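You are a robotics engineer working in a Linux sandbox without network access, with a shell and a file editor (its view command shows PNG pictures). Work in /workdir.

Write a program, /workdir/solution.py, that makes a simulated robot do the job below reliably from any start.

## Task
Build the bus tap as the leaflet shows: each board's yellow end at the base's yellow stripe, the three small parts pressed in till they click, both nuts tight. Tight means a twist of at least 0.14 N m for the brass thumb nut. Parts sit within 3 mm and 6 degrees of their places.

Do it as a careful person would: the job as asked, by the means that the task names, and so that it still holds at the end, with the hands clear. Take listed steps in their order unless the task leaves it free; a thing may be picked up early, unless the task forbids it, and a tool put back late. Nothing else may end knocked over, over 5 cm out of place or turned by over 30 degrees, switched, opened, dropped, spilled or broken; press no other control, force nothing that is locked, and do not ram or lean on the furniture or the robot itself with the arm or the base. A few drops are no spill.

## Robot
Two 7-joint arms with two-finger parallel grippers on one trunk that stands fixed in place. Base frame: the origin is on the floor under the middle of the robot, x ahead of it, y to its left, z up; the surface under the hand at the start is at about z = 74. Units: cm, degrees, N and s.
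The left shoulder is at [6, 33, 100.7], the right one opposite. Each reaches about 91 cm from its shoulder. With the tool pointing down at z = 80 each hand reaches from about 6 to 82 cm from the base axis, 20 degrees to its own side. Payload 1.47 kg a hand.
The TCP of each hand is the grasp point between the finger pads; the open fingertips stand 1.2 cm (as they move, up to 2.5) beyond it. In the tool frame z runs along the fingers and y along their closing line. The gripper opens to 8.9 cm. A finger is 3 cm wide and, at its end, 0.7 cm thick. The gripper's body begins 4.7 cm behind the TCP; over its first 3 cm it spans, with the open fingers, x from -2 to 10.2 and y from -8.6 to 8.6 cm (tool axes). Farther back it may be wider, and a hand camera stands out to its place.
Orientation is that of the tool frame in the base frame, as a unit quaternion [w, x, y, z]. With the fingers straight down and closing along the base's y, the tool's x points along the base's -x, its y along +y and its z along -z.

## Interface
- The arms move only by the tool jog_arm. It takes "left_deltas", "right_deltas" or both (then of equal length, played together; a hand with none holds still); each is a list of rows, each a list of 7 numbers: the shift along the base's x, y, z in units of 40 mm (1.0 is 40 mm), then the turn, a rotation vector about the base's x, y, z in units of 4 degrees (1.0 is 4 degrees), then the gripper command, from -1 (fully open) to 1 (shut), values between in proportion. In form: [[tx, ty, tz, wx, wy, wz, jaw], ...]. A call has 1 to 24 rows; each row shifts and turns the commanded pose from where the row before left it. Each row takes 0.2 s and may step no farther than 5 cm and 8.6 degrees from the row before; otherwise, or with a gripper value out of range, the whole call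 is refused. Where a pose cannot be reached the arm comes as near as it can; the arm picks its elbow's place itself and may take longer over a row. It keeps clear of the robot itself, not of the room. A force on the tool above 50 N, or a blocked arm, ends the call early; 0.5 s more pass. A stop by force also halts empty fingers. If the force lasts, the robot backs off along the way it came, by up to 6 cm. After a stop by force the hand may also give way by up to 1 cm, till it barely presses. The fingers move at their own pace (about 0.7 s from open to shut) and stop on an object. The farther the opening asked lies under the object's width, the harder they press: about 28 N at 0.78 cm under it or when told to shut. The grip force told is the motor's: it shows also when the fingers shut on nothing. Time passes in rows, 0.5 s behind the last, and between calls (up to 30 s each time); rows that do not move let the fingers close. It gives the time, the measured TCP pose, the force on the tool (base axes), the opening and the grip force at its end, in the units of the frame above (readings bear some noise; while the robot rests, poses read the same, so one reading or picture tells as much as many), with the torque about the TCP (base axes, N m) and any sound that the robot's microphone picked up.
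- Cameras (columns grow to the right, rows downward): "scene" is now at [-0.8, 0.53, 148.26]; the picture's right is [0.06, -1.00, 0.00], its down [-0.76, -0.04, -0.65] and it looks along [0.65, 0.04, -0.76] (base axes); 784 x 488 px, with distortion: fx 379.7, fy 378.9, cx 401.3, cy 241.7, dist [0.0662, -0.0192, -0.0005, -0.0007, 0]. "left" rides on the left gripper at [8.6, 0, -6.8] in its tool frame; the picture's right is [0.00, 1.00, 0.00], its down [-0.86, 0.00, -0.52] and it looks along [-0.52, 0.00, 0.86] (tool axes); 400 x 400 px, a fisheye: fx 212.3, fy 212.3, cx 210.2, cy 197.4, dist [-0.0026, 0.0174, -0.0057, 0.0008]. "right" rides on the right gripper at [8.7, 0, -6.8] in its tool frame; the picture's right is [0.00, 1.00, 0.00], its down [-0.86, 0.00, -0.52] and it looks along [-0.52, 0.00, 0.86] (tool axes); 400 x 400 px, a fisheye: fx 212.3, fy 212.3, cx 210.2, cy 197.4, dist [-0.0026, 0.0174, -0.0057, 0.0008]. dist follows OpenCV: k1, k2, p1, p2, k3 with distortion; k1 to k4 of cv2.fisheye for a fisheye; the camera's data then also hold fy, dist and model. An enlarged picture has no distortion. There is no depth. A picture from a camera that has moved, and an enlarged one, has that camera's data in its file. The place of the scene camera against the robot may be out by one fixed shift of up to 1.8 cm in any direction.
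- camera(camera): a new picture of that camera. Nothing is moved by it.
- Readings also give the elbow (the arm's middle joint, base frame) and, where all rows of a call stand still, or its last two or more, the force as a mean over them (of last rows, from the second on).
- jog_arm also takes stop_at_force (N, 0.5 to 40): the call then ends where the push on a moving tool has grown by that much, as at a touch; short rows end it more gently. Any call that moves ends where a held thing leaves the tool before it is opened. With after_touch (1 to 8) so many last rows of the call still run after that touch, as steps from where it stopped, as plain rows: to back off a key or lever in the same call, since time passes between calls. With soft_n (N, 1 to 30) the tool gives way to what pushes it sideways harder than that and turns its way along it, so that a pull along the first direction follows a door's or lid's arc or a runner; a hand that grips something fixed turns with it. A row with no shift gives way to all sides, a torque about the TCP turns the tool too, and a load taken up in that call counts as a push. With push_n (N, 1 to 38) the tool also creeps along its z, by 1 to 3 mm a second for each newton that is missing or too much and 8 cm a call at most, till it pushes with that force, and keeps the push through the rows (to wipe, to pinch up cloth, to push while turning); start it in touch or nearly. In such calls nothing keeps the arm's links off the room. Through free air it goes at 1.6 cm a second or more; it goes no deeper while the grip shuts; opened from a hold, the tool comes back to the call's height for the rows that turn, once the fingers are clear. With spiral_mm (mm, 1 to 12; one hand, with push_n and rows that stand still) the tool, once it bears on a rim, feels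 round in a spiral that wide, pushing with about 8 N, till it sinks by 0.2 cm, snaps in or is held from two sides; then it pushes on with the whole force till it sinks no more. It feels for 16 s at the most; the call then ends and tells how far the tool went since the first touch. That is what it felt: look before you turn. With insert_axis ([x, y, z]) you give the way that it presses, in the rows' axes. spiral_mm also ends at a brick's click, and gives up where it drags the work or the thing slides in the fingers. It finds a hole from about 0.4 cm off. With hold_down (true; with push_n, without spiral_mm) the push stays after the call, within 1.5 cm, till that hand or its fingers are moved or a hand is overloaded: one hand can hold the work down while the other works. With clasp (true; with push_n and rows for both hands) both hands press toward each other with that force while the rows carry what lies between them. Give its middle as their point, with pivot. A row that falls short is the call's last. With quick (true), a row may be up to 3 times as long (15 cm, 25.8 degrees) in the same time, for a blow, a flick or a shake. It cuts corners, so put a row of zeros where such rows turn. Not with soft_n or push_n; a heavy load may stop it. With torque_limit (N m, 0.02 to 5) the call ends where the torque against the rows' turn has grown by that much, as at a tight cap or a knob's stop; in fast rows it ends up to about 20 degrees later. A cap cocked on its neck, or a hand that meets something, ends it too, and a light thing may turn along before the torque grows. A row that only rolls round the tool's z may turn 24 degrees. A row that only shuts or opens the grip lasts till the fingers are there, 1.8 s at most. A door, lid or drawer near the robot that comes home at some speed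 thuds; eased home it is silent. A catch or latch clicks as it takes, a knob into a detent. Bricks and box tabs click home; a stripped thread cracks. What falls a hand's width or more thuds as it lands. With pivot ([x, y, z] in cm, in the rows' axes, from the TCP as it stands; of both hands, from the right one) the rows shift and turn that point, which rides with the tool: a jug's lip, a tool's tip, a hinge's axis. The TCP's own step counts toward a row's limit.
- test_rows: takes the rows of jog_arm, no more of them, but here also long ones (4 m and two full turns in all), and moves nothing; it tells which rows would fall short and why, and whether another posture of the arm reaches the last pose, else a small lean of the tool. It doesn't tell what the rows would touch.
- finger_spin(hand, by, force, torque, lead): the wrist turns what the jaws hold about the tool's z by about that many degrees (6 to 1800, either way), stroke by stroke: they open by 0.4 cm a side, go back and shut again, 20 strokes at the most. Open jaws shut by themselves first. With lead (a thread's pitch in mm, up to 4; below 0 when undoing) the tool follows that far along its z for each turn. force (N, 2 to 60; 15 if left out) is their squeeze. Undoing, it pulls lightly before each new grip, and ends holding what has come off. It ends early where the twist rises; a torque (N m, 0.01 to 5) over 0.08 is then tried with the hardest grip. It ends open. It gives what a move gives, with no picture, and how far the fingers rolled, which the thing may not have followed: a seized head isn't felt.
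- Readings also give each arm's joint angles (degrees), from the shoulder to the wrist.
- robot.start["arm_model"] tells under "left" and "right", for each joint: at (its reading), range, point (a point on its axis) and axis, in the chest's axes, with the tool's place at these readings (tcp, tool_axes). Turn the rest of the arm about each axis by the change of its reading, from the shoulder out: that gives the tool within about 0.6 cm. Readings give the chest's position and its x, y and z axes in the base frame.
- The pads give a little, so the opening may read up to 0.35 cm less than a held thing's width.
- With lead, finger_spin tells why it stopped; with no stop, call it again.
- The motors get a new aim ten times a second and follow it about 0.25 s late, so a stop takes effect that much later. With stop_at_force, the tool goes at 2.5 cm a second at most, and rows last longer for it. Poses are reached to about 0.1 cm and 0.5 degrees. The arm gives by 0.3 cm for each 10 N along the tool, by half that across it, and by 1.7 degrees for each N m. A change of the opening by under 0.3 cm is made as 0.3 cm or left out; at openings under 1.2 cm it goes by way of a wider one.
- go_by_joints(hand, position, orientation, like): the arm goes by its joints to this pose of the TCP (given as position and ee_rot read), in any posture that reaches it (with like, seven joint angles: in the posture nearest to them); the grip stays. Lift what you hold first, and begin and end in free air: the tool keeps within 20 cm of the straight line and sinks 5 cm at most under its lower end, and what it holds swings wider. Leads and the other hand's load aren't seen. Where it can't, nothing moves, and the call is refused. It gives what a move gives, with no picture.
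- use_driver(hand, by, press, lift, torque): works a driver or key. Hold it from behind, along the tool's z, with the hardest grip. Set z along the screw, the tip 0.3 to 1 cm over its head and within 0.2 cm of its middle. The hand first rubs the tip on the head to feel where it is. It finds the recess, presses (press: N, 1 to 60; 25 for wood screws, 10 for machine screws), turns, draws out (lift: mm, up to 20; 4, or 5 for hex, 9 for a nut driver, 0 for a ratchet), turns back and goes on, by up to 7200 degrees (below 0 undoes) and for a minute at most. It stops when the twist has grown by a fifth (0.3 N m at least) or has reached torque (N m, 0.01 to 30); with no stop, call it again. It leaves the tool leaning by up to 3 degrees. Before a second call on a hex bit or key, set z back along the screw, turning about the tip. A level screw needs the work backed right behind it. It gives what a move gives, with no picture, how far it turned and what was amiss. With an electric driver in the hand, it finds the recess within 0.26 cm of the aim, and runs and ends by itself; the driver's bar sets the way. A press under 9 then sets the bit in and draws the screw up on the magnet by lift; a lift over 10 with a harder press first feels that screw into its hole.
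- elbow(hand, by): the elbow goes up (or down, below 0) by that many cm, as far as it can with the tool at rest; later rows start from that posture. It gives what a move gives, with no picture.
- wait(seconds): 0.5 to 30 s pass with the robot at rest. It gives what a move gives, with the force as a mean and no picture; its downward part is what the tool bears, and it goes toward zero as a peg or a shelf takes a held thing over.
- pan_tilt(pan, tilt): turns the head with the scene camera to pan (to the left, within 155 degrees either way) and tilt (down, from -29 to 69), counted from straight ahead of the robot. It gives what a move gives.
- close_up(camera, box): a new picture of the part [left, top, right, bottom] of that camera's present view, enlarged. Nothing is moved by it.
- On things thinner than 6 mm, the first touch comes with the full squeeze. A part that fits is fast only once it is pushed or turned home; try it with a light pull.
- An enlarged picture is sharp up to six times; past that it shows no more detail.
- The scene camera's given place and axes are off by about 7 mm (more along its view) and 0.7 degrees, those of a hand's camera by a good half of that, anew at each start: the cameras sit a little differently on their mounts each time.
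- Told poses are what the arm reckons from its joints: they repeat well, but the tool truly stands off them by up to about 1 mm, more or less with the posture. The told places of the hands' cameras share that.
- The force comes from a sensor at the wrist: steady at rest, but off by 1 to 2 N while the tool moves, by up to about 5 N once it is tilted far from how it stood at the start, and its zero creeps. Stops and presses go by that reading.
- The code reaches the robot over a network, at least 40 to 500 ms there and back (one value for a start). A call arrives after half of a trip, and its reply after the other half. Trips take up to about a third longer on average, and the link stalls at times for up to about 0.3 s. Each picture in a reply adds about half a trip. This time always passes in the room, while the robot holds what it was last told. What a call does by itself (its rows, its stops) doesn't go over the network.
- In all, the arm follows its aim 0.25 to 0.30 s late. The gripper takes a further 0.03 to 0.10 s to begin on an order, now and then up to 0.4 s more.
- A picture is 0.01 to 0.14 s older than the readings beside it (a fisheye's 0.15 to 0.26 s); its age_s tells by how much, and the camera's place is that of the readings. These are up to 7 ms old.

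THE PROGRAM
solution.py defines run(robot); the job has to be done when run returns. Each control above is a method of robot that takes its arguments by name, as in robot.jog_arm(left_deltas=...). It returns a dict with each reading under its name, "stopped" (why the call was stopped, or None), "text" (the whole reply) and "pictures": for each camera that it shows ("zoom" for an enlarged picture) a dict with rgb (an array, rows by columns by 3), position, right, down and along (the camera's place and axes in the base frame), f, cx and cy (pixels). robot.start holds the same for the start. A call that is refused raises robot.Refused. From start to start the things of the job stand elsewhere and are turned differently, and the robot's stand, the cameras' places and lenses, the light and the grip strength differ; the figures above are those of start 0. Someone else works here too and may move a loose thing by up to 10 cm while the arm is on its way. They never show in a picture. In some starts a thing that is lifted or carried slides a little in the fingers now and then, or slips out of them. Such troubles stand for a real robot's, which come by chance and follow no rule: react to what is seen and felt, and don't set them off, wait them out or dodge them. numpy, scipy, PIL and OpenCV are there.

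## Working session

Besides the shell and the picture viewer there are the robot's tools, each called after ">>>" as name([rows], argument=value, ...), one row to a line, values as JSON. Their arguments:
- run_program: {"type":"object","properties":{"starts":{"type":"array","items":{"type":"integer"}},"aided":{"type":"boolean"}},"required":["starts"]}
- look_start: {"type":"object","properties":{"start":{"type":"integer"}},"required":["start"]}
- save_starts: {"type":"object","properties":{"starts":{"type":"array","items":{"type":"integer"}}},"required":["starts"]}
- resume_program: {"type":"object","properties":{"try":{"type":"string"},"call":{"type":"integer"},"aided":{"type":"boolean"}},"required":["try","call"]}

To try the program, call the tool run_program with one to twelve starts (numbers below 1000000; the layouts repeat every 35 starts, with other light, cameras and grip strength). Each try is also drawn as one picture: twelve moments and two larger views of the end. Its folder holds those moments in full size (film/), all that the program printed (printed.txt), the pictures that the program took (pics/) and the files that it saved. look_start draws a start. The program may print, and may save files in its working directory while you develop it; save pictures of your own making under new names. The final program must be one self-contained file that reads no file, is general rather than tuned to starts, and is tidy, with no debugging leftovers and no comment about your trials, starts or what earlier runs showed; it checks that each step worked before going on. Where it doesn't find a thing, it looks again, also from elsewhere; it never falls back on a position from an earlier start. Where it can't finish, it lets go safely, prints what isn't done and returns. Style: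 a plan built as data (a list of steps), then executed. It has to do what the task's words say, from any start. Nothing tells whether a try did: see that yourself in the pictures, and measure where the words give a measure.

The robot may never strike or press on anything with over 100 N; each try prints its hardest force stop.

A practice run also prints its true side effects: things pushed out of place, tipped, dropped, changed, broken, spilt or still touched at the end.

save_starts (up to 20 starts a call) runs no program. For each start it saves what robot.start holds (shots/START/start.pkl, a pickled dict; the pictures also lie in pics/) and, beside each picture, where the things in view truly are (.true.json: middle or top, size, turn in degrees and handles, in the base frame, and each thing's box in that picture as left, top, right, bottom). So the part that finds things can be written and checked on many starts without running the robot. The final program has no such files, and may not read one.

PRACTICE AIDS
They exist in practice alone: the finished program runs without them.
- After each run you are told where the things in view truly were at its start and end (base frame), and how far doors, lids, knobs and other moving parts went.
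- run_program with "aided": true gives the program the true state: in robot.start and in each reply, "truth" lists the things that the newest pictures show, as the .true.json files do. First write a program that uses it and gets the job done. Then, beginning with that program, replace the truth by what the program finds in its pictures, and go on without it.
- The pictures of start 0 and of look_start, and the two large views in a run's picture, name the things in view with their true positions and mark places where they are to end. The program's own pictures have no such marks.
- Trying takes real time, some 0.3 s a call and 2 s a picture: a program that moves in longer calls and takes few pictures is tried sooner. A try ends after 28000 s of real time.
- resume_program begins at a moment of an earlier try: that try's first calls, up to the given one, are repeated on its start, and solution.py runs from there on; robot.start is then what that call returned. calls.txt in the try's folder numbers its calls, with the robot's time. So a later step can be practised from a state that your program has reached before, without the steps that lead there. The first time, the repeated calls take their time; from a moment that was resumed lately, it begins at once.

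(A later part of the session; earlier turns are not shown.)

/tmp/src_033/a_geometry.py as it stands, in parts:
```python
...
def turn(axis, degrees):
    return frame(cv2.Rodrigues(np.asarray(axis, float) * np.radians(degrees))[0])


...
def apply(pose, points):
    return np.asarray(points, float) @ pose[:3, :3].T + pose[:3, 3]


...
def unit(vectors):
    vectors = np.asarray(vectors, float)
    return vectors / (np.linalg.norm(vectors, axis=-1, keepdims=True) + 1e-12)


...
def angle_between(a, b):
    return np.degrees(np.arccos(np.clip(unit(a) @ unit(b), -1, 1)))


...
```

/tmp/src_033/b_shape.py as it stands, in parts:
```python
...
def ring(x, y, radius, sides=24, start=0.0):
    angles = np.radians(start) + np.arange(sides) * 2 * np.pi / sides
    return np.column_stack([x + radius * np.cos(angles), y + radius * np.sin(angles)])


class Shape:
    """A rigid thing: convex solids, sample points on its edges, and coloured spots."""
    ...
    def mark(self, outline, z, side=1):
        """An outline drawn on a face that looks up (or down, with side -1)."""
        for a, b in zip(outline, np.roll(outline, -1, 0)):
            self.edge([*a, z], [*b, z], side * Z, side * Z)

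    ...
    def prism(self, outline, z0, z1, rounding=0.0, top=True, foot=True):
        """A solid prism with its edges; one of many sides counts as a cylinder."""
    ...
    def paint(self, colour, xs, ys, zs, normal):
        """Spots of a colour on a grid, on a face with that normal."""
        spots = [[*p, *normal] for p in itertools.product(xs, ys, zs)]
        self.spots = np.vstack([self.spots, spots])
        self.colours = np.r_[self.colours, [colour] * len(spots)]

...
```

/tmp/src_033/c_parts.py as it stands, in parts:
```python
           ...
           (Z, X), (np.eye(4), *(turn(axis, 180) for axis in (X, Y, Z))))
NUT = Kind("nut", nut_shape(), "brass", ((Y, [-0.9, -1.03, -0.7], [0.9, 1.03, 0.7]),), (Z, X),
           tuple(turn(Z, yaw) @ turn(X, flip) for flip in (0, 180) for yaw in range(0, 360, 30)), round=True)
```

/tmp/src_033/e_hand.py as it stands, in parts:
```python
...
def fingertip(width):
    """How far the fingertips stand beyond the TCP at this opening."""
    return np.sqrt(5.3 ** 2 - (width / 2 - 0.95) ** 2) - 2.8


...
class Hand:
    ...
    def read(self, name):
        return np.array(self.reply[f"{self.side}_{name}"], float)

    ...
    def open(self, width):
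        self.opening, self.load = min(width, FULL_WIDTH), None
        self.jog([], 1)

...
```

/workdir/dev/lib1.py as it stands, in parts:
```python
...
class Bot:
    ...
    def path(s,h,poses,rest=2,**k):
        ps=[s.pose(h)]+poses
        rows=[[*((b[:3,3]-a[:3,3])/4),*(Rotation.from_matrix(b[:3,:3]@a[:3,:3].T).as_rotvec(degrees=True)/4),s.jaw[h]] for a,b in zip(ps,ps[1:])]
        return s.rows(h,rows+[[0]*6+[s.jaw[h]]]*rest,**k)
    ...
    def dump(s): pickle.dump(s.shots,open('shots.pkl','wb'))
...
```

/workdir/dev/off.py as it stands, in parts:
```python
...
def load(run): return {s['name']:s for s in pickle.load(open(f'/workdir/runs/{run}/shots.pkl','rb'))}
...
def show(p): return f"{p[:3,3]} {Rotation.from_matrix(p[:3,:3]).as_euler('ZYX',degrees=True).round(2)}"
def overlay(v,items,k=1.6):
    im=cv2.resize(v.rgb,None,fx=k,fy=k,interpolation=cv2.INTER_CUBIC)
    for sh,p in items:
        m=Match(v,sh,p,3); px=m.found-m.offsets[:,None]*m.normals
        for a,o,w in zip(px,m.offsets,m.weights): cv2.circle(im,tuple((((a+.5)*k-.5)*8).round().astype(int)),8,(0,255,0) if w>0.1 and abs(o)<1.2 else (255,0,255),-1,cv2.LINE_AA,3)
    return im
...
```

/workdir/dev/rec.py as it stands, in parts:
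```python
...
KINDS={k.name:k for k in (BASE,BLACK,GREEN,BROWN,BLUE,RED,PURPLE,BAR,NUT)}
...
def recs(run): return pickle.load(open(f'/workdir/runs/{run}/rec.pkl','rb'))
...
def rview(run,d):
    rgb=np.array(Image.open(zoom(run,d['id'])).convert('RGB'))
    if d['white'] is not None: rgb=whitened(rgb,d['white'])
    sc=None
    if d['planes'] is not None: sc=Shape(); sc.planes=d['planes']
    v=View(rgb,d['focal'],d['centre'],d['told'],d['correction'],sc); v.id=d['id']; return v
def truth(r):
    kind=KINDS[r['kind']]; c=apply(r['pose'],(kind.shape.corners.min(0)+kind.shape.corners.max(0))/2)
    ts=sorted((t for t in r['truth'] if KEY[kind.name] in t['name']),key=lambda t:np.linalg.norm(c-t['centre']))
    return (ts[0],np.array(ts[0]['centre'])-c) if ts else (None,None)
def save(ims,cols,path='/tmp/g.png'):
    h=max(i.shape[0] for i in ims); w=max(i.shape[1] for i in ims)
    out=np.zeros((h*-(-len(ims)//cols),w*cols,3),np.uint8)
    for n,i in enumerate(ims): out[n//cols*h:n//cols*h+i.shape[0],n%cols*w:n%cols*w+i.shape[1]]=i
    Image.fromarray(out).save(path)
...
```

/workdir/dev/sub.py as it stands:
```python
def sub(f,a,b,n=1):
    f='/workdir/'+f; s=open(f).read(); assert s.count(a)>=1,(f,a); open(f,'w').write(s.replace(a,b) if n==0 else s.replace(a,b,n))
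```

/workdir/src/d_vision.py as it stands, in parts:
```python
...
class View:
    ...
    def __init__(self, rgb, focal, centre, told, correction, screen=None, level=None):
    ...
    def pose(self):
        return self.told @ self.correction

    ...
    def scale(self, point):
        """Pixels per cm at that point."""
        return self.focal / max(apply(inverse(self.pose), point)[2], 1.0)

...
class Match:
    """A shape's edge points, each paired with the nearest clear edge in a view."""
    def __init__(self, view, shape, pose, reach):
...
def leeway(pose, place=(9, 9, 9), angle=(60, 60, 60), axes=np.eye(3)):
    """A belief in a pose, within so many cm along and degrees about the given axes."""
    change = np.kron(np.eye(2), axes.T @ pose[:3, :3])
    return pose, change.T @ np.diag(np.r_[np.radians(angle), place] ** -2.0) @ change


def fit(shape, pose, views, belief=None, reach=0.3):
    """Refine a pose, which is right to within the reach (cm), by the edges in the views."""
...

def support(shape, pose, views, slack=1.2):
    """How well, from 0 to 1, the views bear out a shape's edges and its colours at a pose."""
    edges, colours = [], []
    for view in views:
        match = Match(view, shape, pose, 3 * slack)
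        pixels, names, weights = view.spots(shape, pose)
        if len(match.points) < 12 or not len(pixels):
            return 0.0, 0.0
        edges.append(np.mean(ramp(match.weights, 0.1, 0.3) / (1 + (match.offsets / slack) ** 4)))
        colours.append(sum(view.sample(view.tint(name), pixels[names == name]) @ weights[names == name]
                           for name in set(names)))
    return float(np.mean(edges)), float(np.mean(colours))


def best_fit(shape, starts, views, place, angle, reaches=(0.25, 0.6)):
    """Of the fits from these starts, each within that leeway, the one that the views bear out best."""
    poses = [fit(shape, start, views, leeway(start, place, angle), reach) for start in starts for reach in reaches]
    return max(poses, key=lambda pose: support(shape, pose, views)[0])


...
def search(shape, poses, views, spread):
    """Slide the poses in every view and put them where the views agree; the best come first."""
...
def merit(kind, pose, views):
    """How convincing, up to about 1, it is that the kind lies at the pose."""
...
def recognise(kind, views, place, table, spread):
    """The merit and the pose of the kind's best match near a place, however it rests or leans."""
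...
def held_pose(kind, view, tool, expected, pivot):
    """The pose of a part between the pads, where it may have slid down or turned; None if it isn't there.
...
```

View /tmp/g.png

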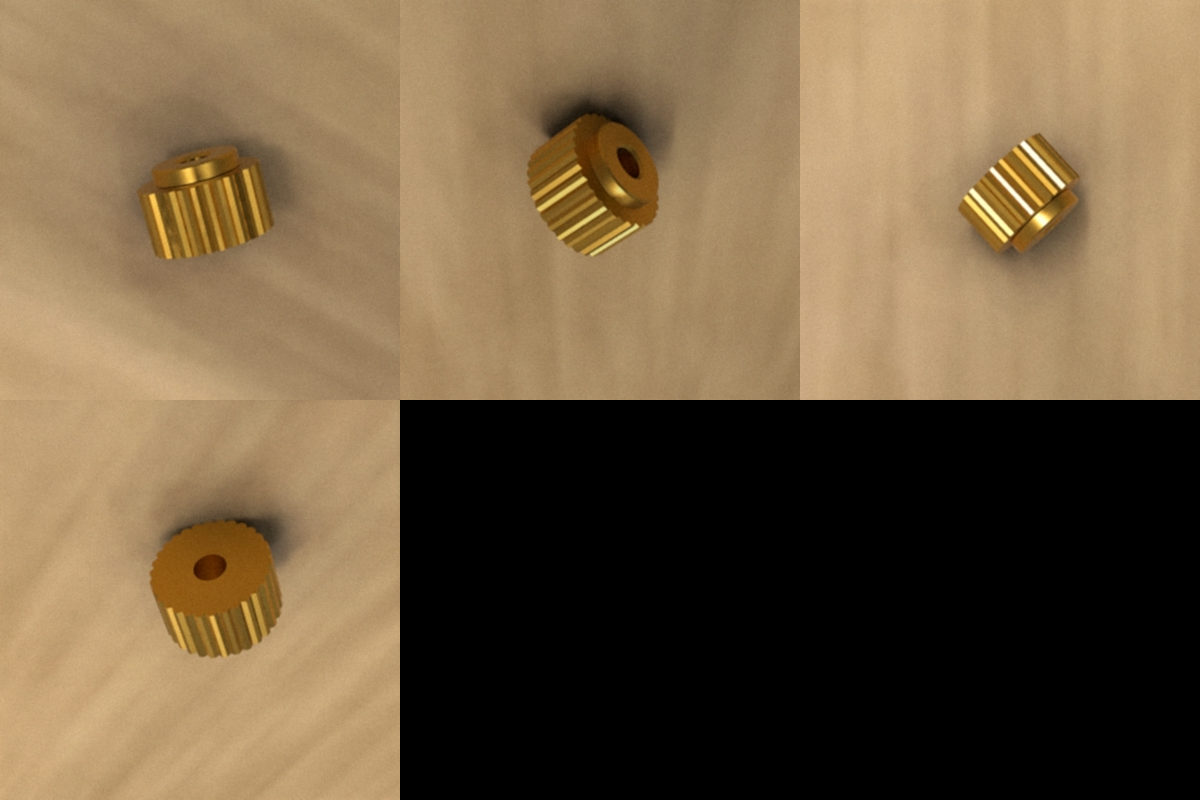

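```bash
cd /workdir; cat src/b_shape.py | sed -n 1,75p; cat > /tmp/v.py <<'EOF'
exec(open('/workdir/dev/rec.py').read())
def mk(R,r,h,hole=0.28):
    shape = Shape(0.15)
    shape.prism(ring(0, 0, R), -0.7+h, 0.7)
    shape.prism(ring(0, 0, r), -0.7, -0.7+h, top=False)
    for side in (-1, 1): shape.mark(ring(0, 0, hole, 12), 0.7 * side, side)
    shape.paint("gleam", [-0.55, 0.55], [0], [0.7], Z)
    shape.paint("gleam", [-0.55, 0.55], [0], [-0.7], -Z)
    for x, y in ring(0, 0, 1.03, 8): shape.paint("brass", [x], [y], [0.3], unit([x, y, 0]))
    return shape
run='035_start27'; S=[]
for r in recs(run):
  if r['what']=='extra':
    v=rview(run,r['views'][0]); sh=mk(1.03,0.72,0.3)
    st=[p for _,p in search(sh,[r['pose']@turn(X,a) for a in range(0,360,10)],[v],1.0)[:5]]
    S.append((v,best_fit(sh,st,[v],(1,1,.1),(3,3,20))))
for R,r,h in itertools.product((1.0,1.03),(0.66,0.7,0.74),(0.25,0.3,0.35)):
    sh=mk(R,r,h); print(R,r,h,np.round([support(sh,fit(sh,p,[v],leeway(p,(1,1,.03),(2,2,5)),0.1),[v])[0] for v,p in S],2))
sh=mk(1.03,0.7,0.3)
save([overlay(v,[(sh,fit(sh,p,[v],leeway(p,(1,1,.03),(2,2,5)),0.1))],3)[330:870,330:870] for v,p in S],2)
EOF
python3 /tmp/v.py
```

```text
# ---------------------------------------------------------------- shapes

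def oblong(x0, x1, y0, y1):
    return np.array([[x0, y0], [x1, y0], [x1, y1], [x0, y1]], float)


def ring(x, y, radius, sides=24, start=0.0):
    angles = np.radians(start) + np.arange(sides) * 2 * np.pi / sides
    return np.column_stack([x + radius * np.cos(angles), y + radius * np.sin(angles)])


class Shape:
    """A rigid thing: convex solids, sample points on its edges, and coloured spots."""

    PLANES = 10

    def __init__(self, step=0.2):
        self.step = step
        self.edges = np.zeros((0, 14))     # point, tangent, two face normals, rounding, smooth
        self.planes = np.zeros((0, self.PLANES, 4))
        self.corners = np.zeros((0, 3))
        self.spots = np.zeros((0, 6))      # point, normal
        self.colours = np.zeros(0, "U8")

    def edge(self, a, b, one, two, rounding=0.0, smooth=False):
        a, b = np.asarray(a, float), np.asarray(b, float)
        count = max(1, int(np.linalg.norm(b - a) / self.step + 0.37))
        points = a + (np.arange(count)[:, None] + 0.5) / count * (b - a)
        rest = np.tile(np.r_[unit(b - a), one, two, rounding, smooth], (count, 1))
        self.edges = np.vstack([self.edges, np.hstack([points, rest])])

    def mark(self, outline, z, side=1):
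        """An outline drawn on a face that looks up (or down, with side -1)."""
        for a, b in zip(outline, np.roll(outline, -1, 0)):
            self.edge([*a, z], [*b, z], side * Z, side * Z)

    def solid(self, outline, z0, z1):
        """A prism that hides what lies behind it."""
        outline = outline[::-(-len(outline) // (self.PLANES - 2))]
        sides = np.roll(outline, -1, 0) - outline
        normals = unit(sides[:, ::-1] * [1, -1])
        planes = np.tile([0, 0, 1, z1], (self.PLANES, 1)).astype(float)
        planes[1] = [0, 0, -1, -z0]
        planes[2:2 + len(outline), :2] = normals
        planes[2:2 + len(outline), 2] = 0
        planes[2:2 + len(outline), 3] = (normals * outline).sum(1)
        self.planes = np.concatenate([self.planes, planes[None]])
        self.corners = np.vstack([self.corners, [[*p, z] for p in outline for z in (z0, z1)]])

    def prism(self, outline, z0, z1, rounding=0.0, top=True, foot=True):
        """A solid prism with its edges; one of many sides counts as a cylinder."""
        sides = np.roll(outline, -1, 0) - outline
        normals = np.column_stack([unit(sides[:, ::-1] * [1, -1]), np.zeros(len(outline))])
        before = np.roll(normals, 1, 0)
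        inward = (normals + before) / (1 + (normals * before).sum(1, keepdims=True))
        core = outline - rounding * inward[:, :2]
        low, high = z0 + rounding, z1 - rounding
        self.solid(outline - 0.4 * rounding * inward[:, :2], z0 + 0.4 * rounding, z1 - 0.4 * rounding)
        for a, b, normal, other in zip(core, np.roll(core, -1, 0), normals, before):
            self.edge([*a, low], [*a, high], normal, other, rounding, len(outline) > 8)
            if top:
                self.edge([*a, high], [*b, high], normal, Z, rounding)
            if foot:
                self.edge([*a, low], [*b, low], normal, -Z, rounding)

    def paint(self, colour, xs, ys, zs, normal):
        """Spots of a colour on a grid, on a face with that normal."""
        spots = [[*p, *normal] for p in itertools.product(xs, ys, zs)]
        self.spots = np.vstack([self.spots, spots])
        self.colours = np.r_[self.colours, [colour] * len(spots)]

    def paint_box(self, colour, low, high, count=3):
        spans = [np.linspace(a + 0.15, b - 0.15, count) for a, b in zip(low, high)]
        for axis, (side, level) in itertools.product(range(3), ((-1, low), (1, high))):
            grid = [[level[axis]] if k == axis else spans[k] for k in range(3)]
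1.0 0.66 0.25 [0.65 0.59 0.79 0.63]
1.0 0.66 0.3 [0.76 0.58 0.77 0.61]
1.0 0.66 0.35 [0.61 0.52 0.76 0.54]
1.0 0.7 0.25 [0.69 0.65 0.79 0.63]
1.0 0.7 0.3 [0.8  0.61 0.76 0.61]
1.0 0.7 0.35 [0.62 0.5  0.77 0.53]
1.0 0.74 0.25 [0.7  0.68 0.77 0.61]
1.0 0.74 0.3 [0.79 0.67 0.73 0.61]
1.0 0.74 0.35 [0.59 0.57 0.76 0.53]
1.03 0.66 0.25 [0.65 0.65 0.77 0.7 ]
1.03 0.66 0.3 [0.84 0.63 0.81 0.79]
1.03 0.66 0.35 [0.61 0.56 0.77 0.77]
1.03 0.7 0.25 [0.83 0.68 0.79 0.7 ]
1.03 0.7 0.3 [0.87 0.71 0.83 0.78]
1.03 0.7 0.35 [0.67 0.57 0.78 0.78]
1.03 0.74 0.25 [0.84 0.72 0.83 0.7 ]
1.03 0.74 0.3 [0.84 0.66 0.89 0.79]
1.03 0.74 0.35 [0.7  0.57 0.81 0.78]
```

View /tmp/g.png

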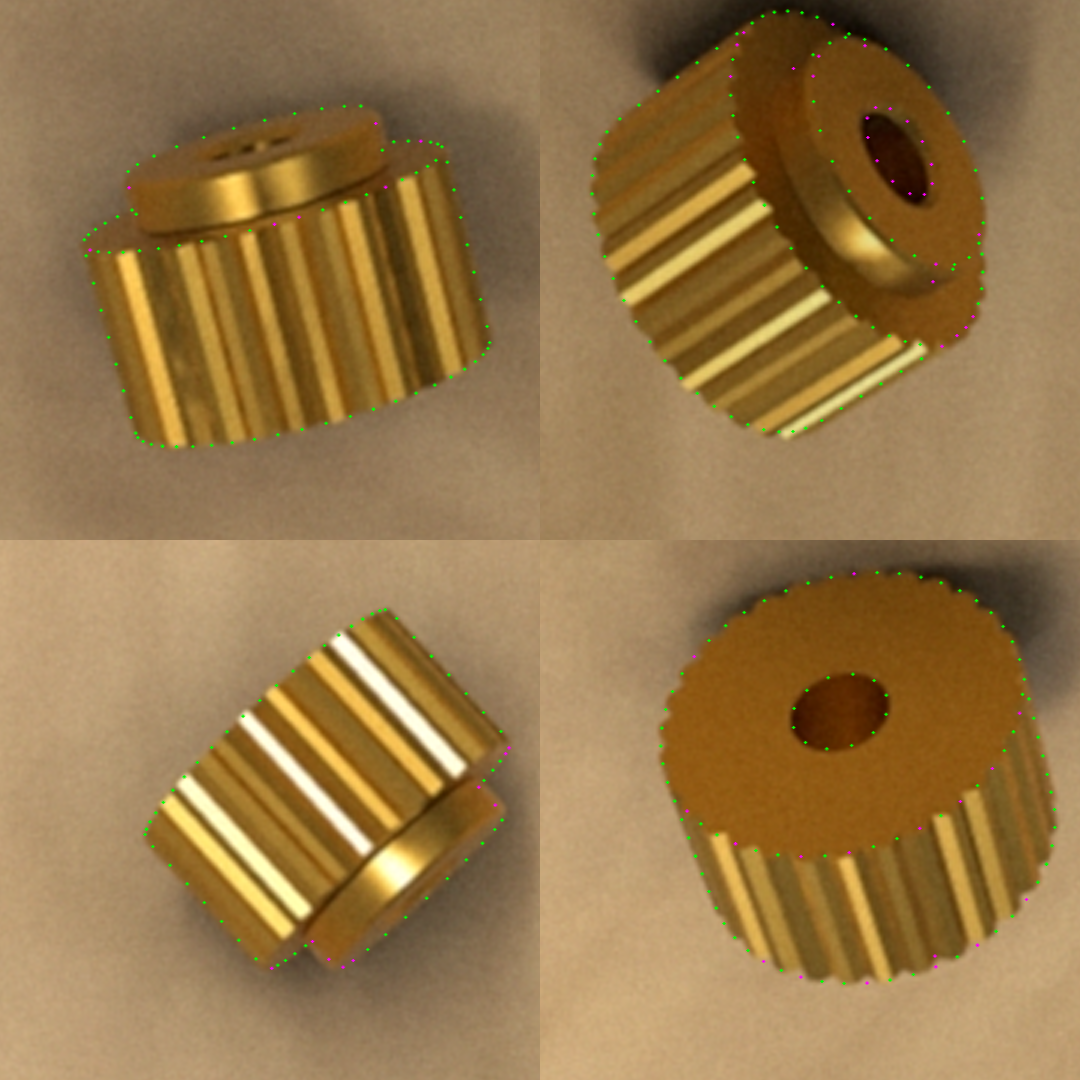

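```bash
cd /workdir; cat > /tmp/e.py <<'EOF'
exec(open('/workdir/dev/sub.py').read())
sub('src/c_parts.py', '''    shape = Shape(0.15)
    shape.prism(ring(0, 0, 1.03), -0.7, 0.7)
    for side in (-1, 1):
        shape.mark(ring(0, 0, 0.28, 12), 0.7 * side, side)
        shape.paint("gleam", [-0.55, 0.55], [-0.55, 0, 0.55], [0.7 * side], side * Z)
''', '''    """A knurled head on a narrower collar."""
    shape = Shape(0.15)
    shape.prism(ring(0, 0, 1.03), -0.4, 0.7)
    shape.prism(ring(0, 0, 0.75), -0.7, -0.4, top=False)
    for side in (-1, 1):
        shape.mark(ring(0, 0, 0.28, 12), 0.7 * side, side)
        shape.paint("gleam", [-0.48, 0.48], [-0.4, 0, 0.4], [0.7 * side], side * Z)
''')
sub('src/c_parts.py', '''[0.9, 1.03, 0.7]),), (Z, X),
           tuple(turn(Z, yaw) @ turn(X, flip) for flip in (0, 180) for yaw in range(0, 360, 30)), round=True)''', '''[0.9, 1.03, 0.7]),), (Z, X, -Z),
           tuple(turn(Z, yaw) for yaw in range(0, 360, 30)), round=True)''')
EOF
python3 /tmp/e.py; cat > /tmp/nut.py <<'EOF'
exec(open('/workdir/dev/rec.py').read())
import os
from multiprocessing import Pool
def one(run):
    out=[]
    for r in recs(run):
        if r['kind']!='nut': continue
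        try: vs=[rview(run,d) for d in r['views']]
        except Exception: continue
        t,d0=truth(r)
        if r['what']=='recognise':
            m,p=recognise(NUT,vs,r['place'],r['table'],r['spread'])
            t2,d=truth({**r,'pose':p})
            what='scene' if vs[0].size[0]>400 else f'rec{len(vs)}'+('w' if vs[0].scale(p[:3,3])<30 else '')
            out.append((what,run,r['call'],m,d0,d,angle_between(p[:3,2],Z),t2 and t2['tilt']))
        elif r['what']=='pick':
            p=best_fit(NUT.shape,[r['pose']],vs,(0.2,0.2,0.003),(0.1,0.1,2),(0.25,))
            out.append(('pick',run,r['call'],merit(NUT,p,vs),d0,truth({**r,'pose':p})[1],angle_between(p[:3,2],Z),t and t['tilt']))
        elif r['what']=='seating':
            p=best_fit(NUT.shape,[r['pose']],vs,(0.03,0.03,0.3),(2,2,2),(0.25,))
            out.append(('seating',run,r['call'],merit(NUT,p,vs),d0,truth({**r,'pose':p})[1],angle_between(p[:3,2],Z),t and t['tilt']))
        elif r['what']=='load':
            tool=r['tool']; p=held_pose(NUT,vs[0],tool,tool@r['old'],apply(tool,(fingertip(r['width'])-0.4)*Z))
            out.append(('load',run,r['call'],support(NUT.shape,p,vs)[0] if p is not None else 0,d0,truth({**r,'pose':p})[1] if p is not None else None,angle_between(p[:3,2],Z) if p is not None else 0,t and t['tilt']))
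    return out
runs=[os.path.basename(r) for r in sorted(glob.glob('/workdir/runs/03[0-35]_*'))]
with Pool(2) as p: R=sum(p.map(one,runs,1),[])
pickle.dump(R,open('/tmp/nut.pkl','wb'))
EOF
cat > /tmp/nut2.py <<'EOF'
import pickle,numpy as np
np.set_printoptions(precision=2,suppress=True)
R=pickle.load(open('/tmp/nut.pkl','rb'))
for w in sorted({r[0] for r in R}):
    T=[r for r in R if r[0]==w and r[5] is not None and np.linalg.norm(r[5])<1.5]; F=[r for r in R if r[0]==w and not any(r is t for t in T)]
    print(w,len(T),'merit pct',np.percentile([r[3] for r in T],[0,5,25,50]),'old err',np.mean([r[4] for r in T],0),np.std([r[4] for r in T],0),'new',np.mean([r[5] for r in T],0),np.std([r[5] for r in T],0))
    print('   wrong tilt',[(r[1][4:],r[2],round(r[3],2),round(r[6]),r[7]) for r in T if abs(r[6]-r[7])>25][:12])
    print('   low',[(r[1][4:],r[2],round(float(r[3]),2)) for r in sorted(T,key=lambda r:r[3])[:4]])
    print('   false',len(F),[(r[1][4:],r[2],round(float(r[3]),2)) for r in sorted(F,key=lambda r:-r[3])[:6]])
EOF
time OMP_NUM_THREADS=1 python3 /tmp/nut.py; python3 /tmp/nut2.py | sed 's/np.float64//g'
```

```text
load 49 merit pct [0.59 0.67 0.71 0.76] old err [ 0.02 -0.01 -0.05] [0.08 0.08 0.1 ] new [ 0.02 -0.   -0.05] [0.09 0.08 0.1 ]
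   wrong tilt []
   low [('start116', 599, 0.59), ('start77', 626, 0.66), ('start4', 640, 0.67), ('start49', 704, 0.67)]
   false 0 []
pick 62 merit pct [0.56 0.58 0.66 0.72] old err [ 0.    0.03 -0.08] [0.09 0.09 0.08] new [ 0.    0.03 -0.08] [0.09 0.09 0.08]
   wrong tilt []
   low [('start120', 528, 0.56), ('start110', 571, 0.58), ('start17', 698, 0.58), ('start110', 590, 0.58)]
   false 0 []
rec1 71 merit pct [0.67 0.73 0.8  0.82] old err [-0.01 -0.02 -0.03] [0.1  0.11 0.13] new [-0.01 -0.04 -0.08] [0.1  0.11 0.11]
   wrong tilt []
   low [('start0', 912, 0.67), ('start69', 548, 0.7), ('start110', 523, 0.71), ('start49', 723, 0.73)]
   false 21 [('start111', 973, 0.73), ('start51', 730, 0.67), ('start111', 956, 0.66), ('start111', 866, 0.66), ('start111', 916, 0.65), ('start111', 926, 0.61)]
rec1w 5 merit pct [0.84 0.84 0.84 0.89] old err [-0.07  0.    0.06] [0.37 0.23 0.46] new [ 0.06  0.02 -0.07] [0.49 0.25 0.53]
   wrong tilt []
   low [('start0', 909, 0.84), ('start111', 970, 0.84), ('start111', 822, 0.89), ('start51', 757, 0.9)]
   false 59 [('start111', 970, 1.0), ('start111', 863, 0.88), ('start51', 727, 0.81), ('start111', 940, 0.8), ('start111', 863, 0.79), ('start111', 910, 0.79)]
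rec2 71 merit pct [0.64 0.68 0.76 0.79] old err [-0.    0.01 -0.08] [0.09 0.08 0.09] new [-0.    0.01 -0.09] [0.09 0.08 0.08]
   wrong tilt []
   low [('start111', 883, 0.64), ('start111', 811, 0.65), ('start129', 560, 0.66), ('start111', 769, 0.68)]
   false 8 [('start111', 959, 0.67), ('start51', 714, 0.54), ('start111', 804, 0.51), ('start51', 734, 0.44), ('start111', 977, 0.42), ('start111', 920, 0.42)]
scene 58 merit pct [0.63 0.8  0.91 0.92] old err [-0.07  0.03  0.04] [0.17 0.14 0.15] new [ 0.09  0.04 -0.13] [0.2  0.08 0.21]
   wrong tilt [('start115', 529, (0.63), 90, 0)]
   low [('start115', 529, 0.63), ('start2', 624, 0.66), ('start118', 595, 0.77), ('start116', 617, 0.81)]
   false 111 [('start0', 976, 0.81), ('start0', 978, 0.77), ('start0', 929, 0.77), ('start111', 774, 0.77), ('start111', 886, 0.75), ('start0', 928, 0.74)]
seating 84 merit pct [0.64 0.69 0.72 0.75] old err [ 0.02  0.02 -0.07] [0.08 0.08 0.08] new [ 0.01  0.03 -0.08] [0.08 0.08 0.08]
   wrong tilt []
   low [('start2', 618, 0.64), ('start51', 677, 0.66), ('start120', 666, 0.67), ('start111', 1073, 0.69)]
   false 2 [('start0', 906, 0.34), ('start111', 860, 0.18)]
real	1m17.262s
user	2m27.188s
sys	0m1.446s
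```

```bash
cd /workdir; sed -n 75,128p src/b_shape.py; cat > /tmp/e.py <<'EOF'
exec(open('/workdir/dev/sub.py').read())
sub('src/b_shape.py', '''    def __init__(self, step=0.2):
        self.step = step
''', '''    def __init__(self, step=0.2, rough=0.0):
        self.step, self.rough = step, rough        # how far apart its edge points are, and how ragged its edges
''')
sub('src/c_parts.py', '''collar."""
    shape = Shape(0.15)''', '''collar."""
    shape = Shape(0.15, rough=0.035)''')
sub('src/d_vision.py', '''def support(shape, pose, views, slack=1.2):''', '''def support(shape, pose, views):''')
sub('src/d_vision.py', '''        match = Match(view, shape, pose, 3 * slack)
''', '''        slack = max(1.2, shape.rough * view.scale(pose[:3, 3]))
        match = Match(view, shape, pose, 3 * slack)
''')
EOF
python3 /tmp/e.py; OMP_NUM_THREADS=1 python3 /tmp/nut.py; python3 /tmp/nut2.py | sed 's/np.float64//g'
```

```text
            grid = [[level[axis]] if k == axis else spans[k] for k in range(3)]
            self.paint(colour, *grid, side * np.eye(3)[axis])

    def moved(self, pose):
        other, rotation = Shape(self.step), frame(pose[:3, :3])
        other.edges = np.hstack([apply(pose, self.edges[:, :3]),
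                                 *(apply(rotation, self.edges[:, k:k + 3]) for k in (3, 6, 9)),
                                 self.edges[:, 12:]])
        normals = apply(rotation, self.planes[..., :3])
        other.planes = np.dstack([normals, self.planes[..., 3] + normals @ pose[:3, 3]])
        other.corners = apply(pose, self.corners)
        other.spots = np.hstack([apply(pose, self.spots[:, :3]), apply(rotation, self.spots[:, 3:])])
        other.colours = self.colours
        return other

    def __add__(self, other):
        both = Shape(self.step)
        for name in ("edges", "planes", "corners", "spots", "colours"):
            setattr(both, name, np.concatenate([getattr(self, name), getattr(other, name)]))
        return both

    def hides(self, points, eye, margin=-0.015):
        """Which points lie behind a solid (grown by the margin), seen from the eye."""
        normals = self.planes[..., :3].reshape(-1, 3).T
        size = (len(points), *self.planes.shape[:2])
        room = self.planes[..., 3] + margin - (points @ normals).reshape(size)
        rate = ((eye - points) @ normals).reshape(size) + 1e-9
        enter = np.where(rate < 0, room / rate, 0).max(2, initial=0)
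        leave = np.where(rate > 0, room / rate, 1).min(2, initial=1)
        return (enter < leave).any(1)

    def tops(self, places):
        """How high the solids reach over these (x, y) places."""
        room = self.planes[..., 3] - np.einsum("nk,spk->nsp", places, self.planes[..., :2])
        slope = self.planes[..., 2] + 1e-9
        high = np.where(slope > 0, room / slope, np.inf).min(2)
        low = np.where(slope < 0, room / slope, -np.inf).max(2)
        return np.where(low < high, high, 0).max(1)

    def outline(self, eye):
        """The edge points that the eye sees, and their tangents."""
        edges = self.edges
        sight = unit(eye - edges[:, :3])
        one, two = (sight * edges[:, 6:9]).sum(1), (sight * edges[:, 9:12]).sum(1)
        rim = (one > 0) != (two > 0)
        shown = rim | ((np.minimum(one, two) > 0.15) & (edges[:, 13] == 0))
        edges, rim, one, two = edges[shown], rim[shown], one[shown], two[shown]
        outward = unit(np.where(rim, abs(two), 1)[:, None] * edges[:, 6:9]
                       + np.where(rim, abs(one), 1)[:, None] * edges[:, 9:12])
        points = edges[:, :3] + edges[:, 12:13] * outward
        seen = ~self.hides(points, eye)
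        return points[seen], edges[seen, 3:6]


load 49 merit pct [0.66 0.73 0.77 0.8 ] old err [ 0.02 -0.01 -0.05] [0.08 0.08 0.1 ] new [ 0.02 -0.   -0.05] [0.09 0.08 0.1 ]
   wrong tilt []
   low [('start116', 599, 0.66), ('start4', 640, 0.72), ('start131', 599, 0.73), ('start118', 630, 0.73)]
   false 0 []
pick 62 merit pct [0.78 0.83 0.89 0.91] old err [ 0.    0.03 -0.08] [0.09 0.09 0.08] new [ 0.    0.03 -0.08] [0.09 0.09 0.08]
   wrong tilt []
   low [('start110', 590, 0.78), ('start110', 571, 0.79), ('start17', 698, 0.81), ('start120', 528, 0.83)]
   false 0 []
rec1 71 merit pct [0.78 0.85 0.91 0.94] old err [-0.01 -0.02 -0.03] [0.1  0.11 0.13] new [-0.   -0.03 -0.08] [0.1  0.11 0.1 ]
   wrong tilt []
   low [('start0', 912, 0.78), ('start69', 548, 0.84), ('start27', 137, 0.84), ('start111', 825, 0.84)]
   false 21 [('start111', 973, 0.84), ('start111', 956, 0.75), ('start51', 730, 0.73), ('start111', 866, 0.72), ('start111', 916, 0.72), ('start111', 926, 0.64)]
rec1w 5 merit pct [0.84 0.84 0.84 0.89] old err [-0.07  0.    0.06] [0.37 0.23 0.46] new [ 0.06  0.02 -0.07] [0.49 0.25 0.53]
   wrong tilt []
   low [('start0', 909, 0.84), ('start111', 970, 0.84), ('start111', 822, 0.89), ('start51', 757, 0.9)]
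   false 59 [('start111', 970, 1.0), ('start111', 863, 0.88), ('start51', 727, 0.81), ('start111', 940, 0.8), ('start111', 863, 0.79), ('start111', 910, 0.79)]
rec2 71 merit pct [0.72 0.77 0.88 0.9 ] old err [-0.    0.01 -0.08] [0.09 0.08 0.09] new [ 0.    0.01 -0.09] [0.09 0.08 0.08]
   wrong tilt []
   low [('start111', 811, 0.72), ('start111', 883, 0.72), ('start129', 560, 0.75), ('start111', 769, 0.76)]
   false 8 [('start111', 959, 0.74), ('start111', 804, 0.6), ('start51', 714, 0.57), ('start51', 734, 0.5), ('start111', 920, 0.49), ('start111', 977, 0.47)]
scene 58 merit pct [0.63 0.8  0.91 0.92] old err [-0.07  0.03  0.04] [0.17 0.14 0.15] new [ 0.09  0.04 -0.13] [0.2  0.08 0.21]
   wrong tilt [('start115', 529, (0.63), 90, 0)]
   low [('start115', 529, 0.63), ('start2', 624, 0.66), ('start118', 595, 0.77), ('start116', 617, 0.81)]
   false 111 [('start0', 976, 0.81), ('start0', 978, 0.77), ('start0', 929, 0.77), ('start111', 774, 0.77), ('start111', 886, 0.75), ('start0', 928, 0.74)]
seating 84 merit pct [0.74 0.78 0.81 0.82] old err [ 0.02  0.02 -0.07] [0.08 0.08 0.08] new [ 0.01  0.03 -0.08] [0.08 0.08 0.08]
   wrong tilt []
   low [('start2', 618, 0.74), ('start51', 677, 0.75), ('start111', 1073, 0.76), ('start120', 666, 0.78)]
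   false 2 [('start0', 906, 0.38), ('start111', 860, 0.2)]
```

```bash
cd /workdir; cat > /tmp/v.py <<'EOF'
exec(open('/workdir/dev/rec.py').read())
ims=[]
for run,calls in (('033_start111',(959,804)),('032_start51',(714,)),('031_start56',(896,756,790))):
  for r in recs(run):
    if r['what']=='recognise' and r['call'] in calls and len(r['views'])==2:
      vs=[rview(run,d) for d in r['views']]; k=KINDS[r['kind']]
      m,p=recognise(k,vs,r['place'],r['table'],r['spread']); print(run,r['call'],round(m,2),show(p),r['table'])
      ims+=[overlay(v,[(k.shape,p)],0.75) for v in vs]
save(ims,4)
EOF
python3 /tmp/v.py 2>&1 | grep -v Warn; sed -n 436,470p runs/033_start111/log.txt | grep -v scene | cut -c1-200
```

```text
033_start111 804 0.6 [56.516  8.557 77.419] [-15.97 -89.79   1.86] 73.90130478773187
033_start111 959 0.74 [55.653  5.562 74.724] [171.51 -89.91  -0.06] 73.90130478773187
032_start51 714 0.57 [ 94.298 -27.741  74.91 ] [117.21 -89.78   1.88] 73.89719011860356
031_start56 756 0.78 [52.237  0.39  74.553] [-105.11  -89.9   106.1 ] 73.96717332725802
031_start56 790 0.75 [52.269  1.02  74.529] [-157.14  -89.99  157.33] 73.96717332725802
031_start56 896 0.79 [52.149  0.695 74.479] [  1.4  -85.54  -0.32] 73.96717332725802
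[849 t1661 r3425]      jog_arm left {'stop_at_force': 3} [38.97, 26.96, 76.59] F [0.7, 1.2, 1.3] T [-0.15, 0.07, 0.0] w 2.05 stopped in row 9 (left hand): the force on the tool changed by as much as w
[859 t1679 r3456]   track 859 far [-0.   -0.02] -0.64 [0.93 1.  ]   TRUE d[-0.09  0.05  0.15] yaw171.0 tilt1
[860 t1679 r3458]    merit seating 860 0.15 [0.17 0.1 ] [-4.31 -1.99  6.79]/[ 0.1  0.  -1.5]   TRUE d[-9.15 -2.54 -0.02] yaw67.0 tilt1
[860 t1679 r3458]   seating inf
[863 t1683 r3464]   recognise nut [863]  0.00 [0. 0.]  [55.98 11.04 76.03]/[ -0. -90.   0.]   TRUE d[-11.18  -3.64   5.87] yaw67.0 tilt1
[863 t1683 r3465]   recognise nut [863]  1.00 [1. 1.]  [55.31  4.7  76.  ]/[171.7 -77.6  -0. ]   TRUE d[-10.51   2.7    5.9 ] yaw67.0 tilt1
[863 t1683 r3465]   recognise nut [863]  0.00 [0. 0.]  [50.59  7.84 76.03]/[-123.7  -64.3 -180. ]   TRUE d[-5.79 -0.44  5.87] yaw67.0 tilt1
[863 t1683 r3465]   recognise nut [863]  0.00 [0. 0.]  [46.5   9.45 76.03]/[  0. -90.   0.]   TRUE d[-1.7  -2.05  5.87] yaw67.0 tilt1
[863 t1683 r3465]   recognise nut [863]  0.72 [0.6 1. ]  [53.6   4.74 81.86]/[171.6 -73.3  -0. ]   TRUE d[-8.8   2.66  0.04] yaw67.0 tilt1
[863 t1683 r3465]   recognise nut [863]  0.73 [0.71 0.77]  [48.92  8.05 81.9 ]/[-127.4  -69.2 -180. ]   TRUE d[-4.12 -0.65  0.  ] yaw67.0 tilt1
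[863 t1683 r3466]   recognise nut [863]  0.75 [0.65 1.  ]  [54.13  9.33 81.98]/[175.  -80.2   0. ]   TRUE d[-9.33 -1.93 -0.08] yaw67.0 tilt1
[863 t1683 r3466]   recognise nut [863]  0.75 [0.64 1.  ]  [53.3   4.77 82.67]/[171.2 -69.2  -0. ]   TRUE d[-8.5   2.63 -0.77] yaw67.0 tilt1
[863 t1683 r3466]   recognise nut [863]  0.77 [0.67 0.99]  [49.95  7.17 82.48]/[-149.5  -81.7 -180. ]   TRUE d[-5.15  0.23 -0.58] yaw67.0 tilt1
[863 t1683 r3466]   recognise nut [863]  0.71 [0.59 1.  ]  [53.97  9.2  82.5 ]/[175.2 -78.8   0. ]   TRUE d[-9.17 -1.8  -0.6 ] yaw67.0 tilt1
[863 t1683 r3467]   recognise nut [863]  0.75 [0.64 1.  ]  [53.14  4.76 83.23]/[171.7 -70.3   0. ]   TRUE d[-8.34  2.64 -1.33] yaw67.0 tilt1
[863 t1683 r3467]   recognise nut [863]  0.79 [0.7 1. ]  [49.88  7.11 83.07]/[-146.6  -82.5 -180. ]   TRUE d[-5.08  0.29 -1.17] yaw67.0 tilt1
[863 t1683 r3467]   recognise nut [863]  0.64 [0.49 1.  ]  [53.45  8.97 83.54]/[ -6.3 -89.9 179.8]   TRUE d[-8.65 -1.57 -1.64] yaw67.0 tilt1
[863 t1683 r3467]   recognise nut [863]  0.80 [0.72 1.  ]  [52.78  4.78 84.51]/[171.4 -71.7   0. ]   TRUE d[-7.98  2.62 -2.61] yaw67.0 tilt1
[863 t1683 r3467]   recognise nut [863]  0.77 [0.67 1.  ]  [49.52  6.94 84.32]/[ 39.5 -90.    1.4]   TRUE d[-4.72  0.46 -2.42] yaw67.0 tilt1
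[863 t1683 r3468]   recognise nut [863]  0.67 [0.53 1.  ]  [53.21  8.77 84.31]/[173.7 -90.   -0.7]   TRUE d[-8.41 -1.37 -2.41] yaw67.0 tilt1
[863 t1683 r3468]   from hand [49.41  8.65 80.88] ['[55.31  4.7  76.  ]/[171.7 -77.6  -0. ]', '[52.78  4.78 84.51]/[171.4 -71.7   0. ]']
[866 t1690 r3478]   recognise nut [866]  0.63 [0.59 0.73]  [54.78  3.88 77.91]/[-98.8 -82.1 180. ]   TRUE d[-9.98  3.52  3.99] yaw67.0 tilt1
[870 t1700 r3493]   recognise nut [866, 870]  0.47 [0.45 0.5 ]  [55.12  4.15 77.85]/[170.7 -80.8   0. ]   TRUE d[-10.32   3.25   4.05] yaw67.0 tilt1
[873 t1704 r3499]   recognise nut [873]  0.48 [0.33 0.82]  [53.74  6.39 84.34]/[169.8 -90.    0.9]   TRUE d[-8.94  1.01 -2.44] yaw67.0 tilt1
[880 t1721 r3523]   recognise nut [880]  0.83 [0.75 1.  ]  [38.93 27.09 74.54]/[ 79.6 -11.1   0. ]   TRUE d[-0.03 -0.19  0.16] yaw-113.0 tilt0
[883 t1726 r3532]   recognise nut [880, 883]  0.61 [0.48 0.89]  [38.94 26.77 74.66]/[110.9  -0.2   0.2]   TRUE d[-0.04  0.13  0.04] yaw-113.0 tilt0
```

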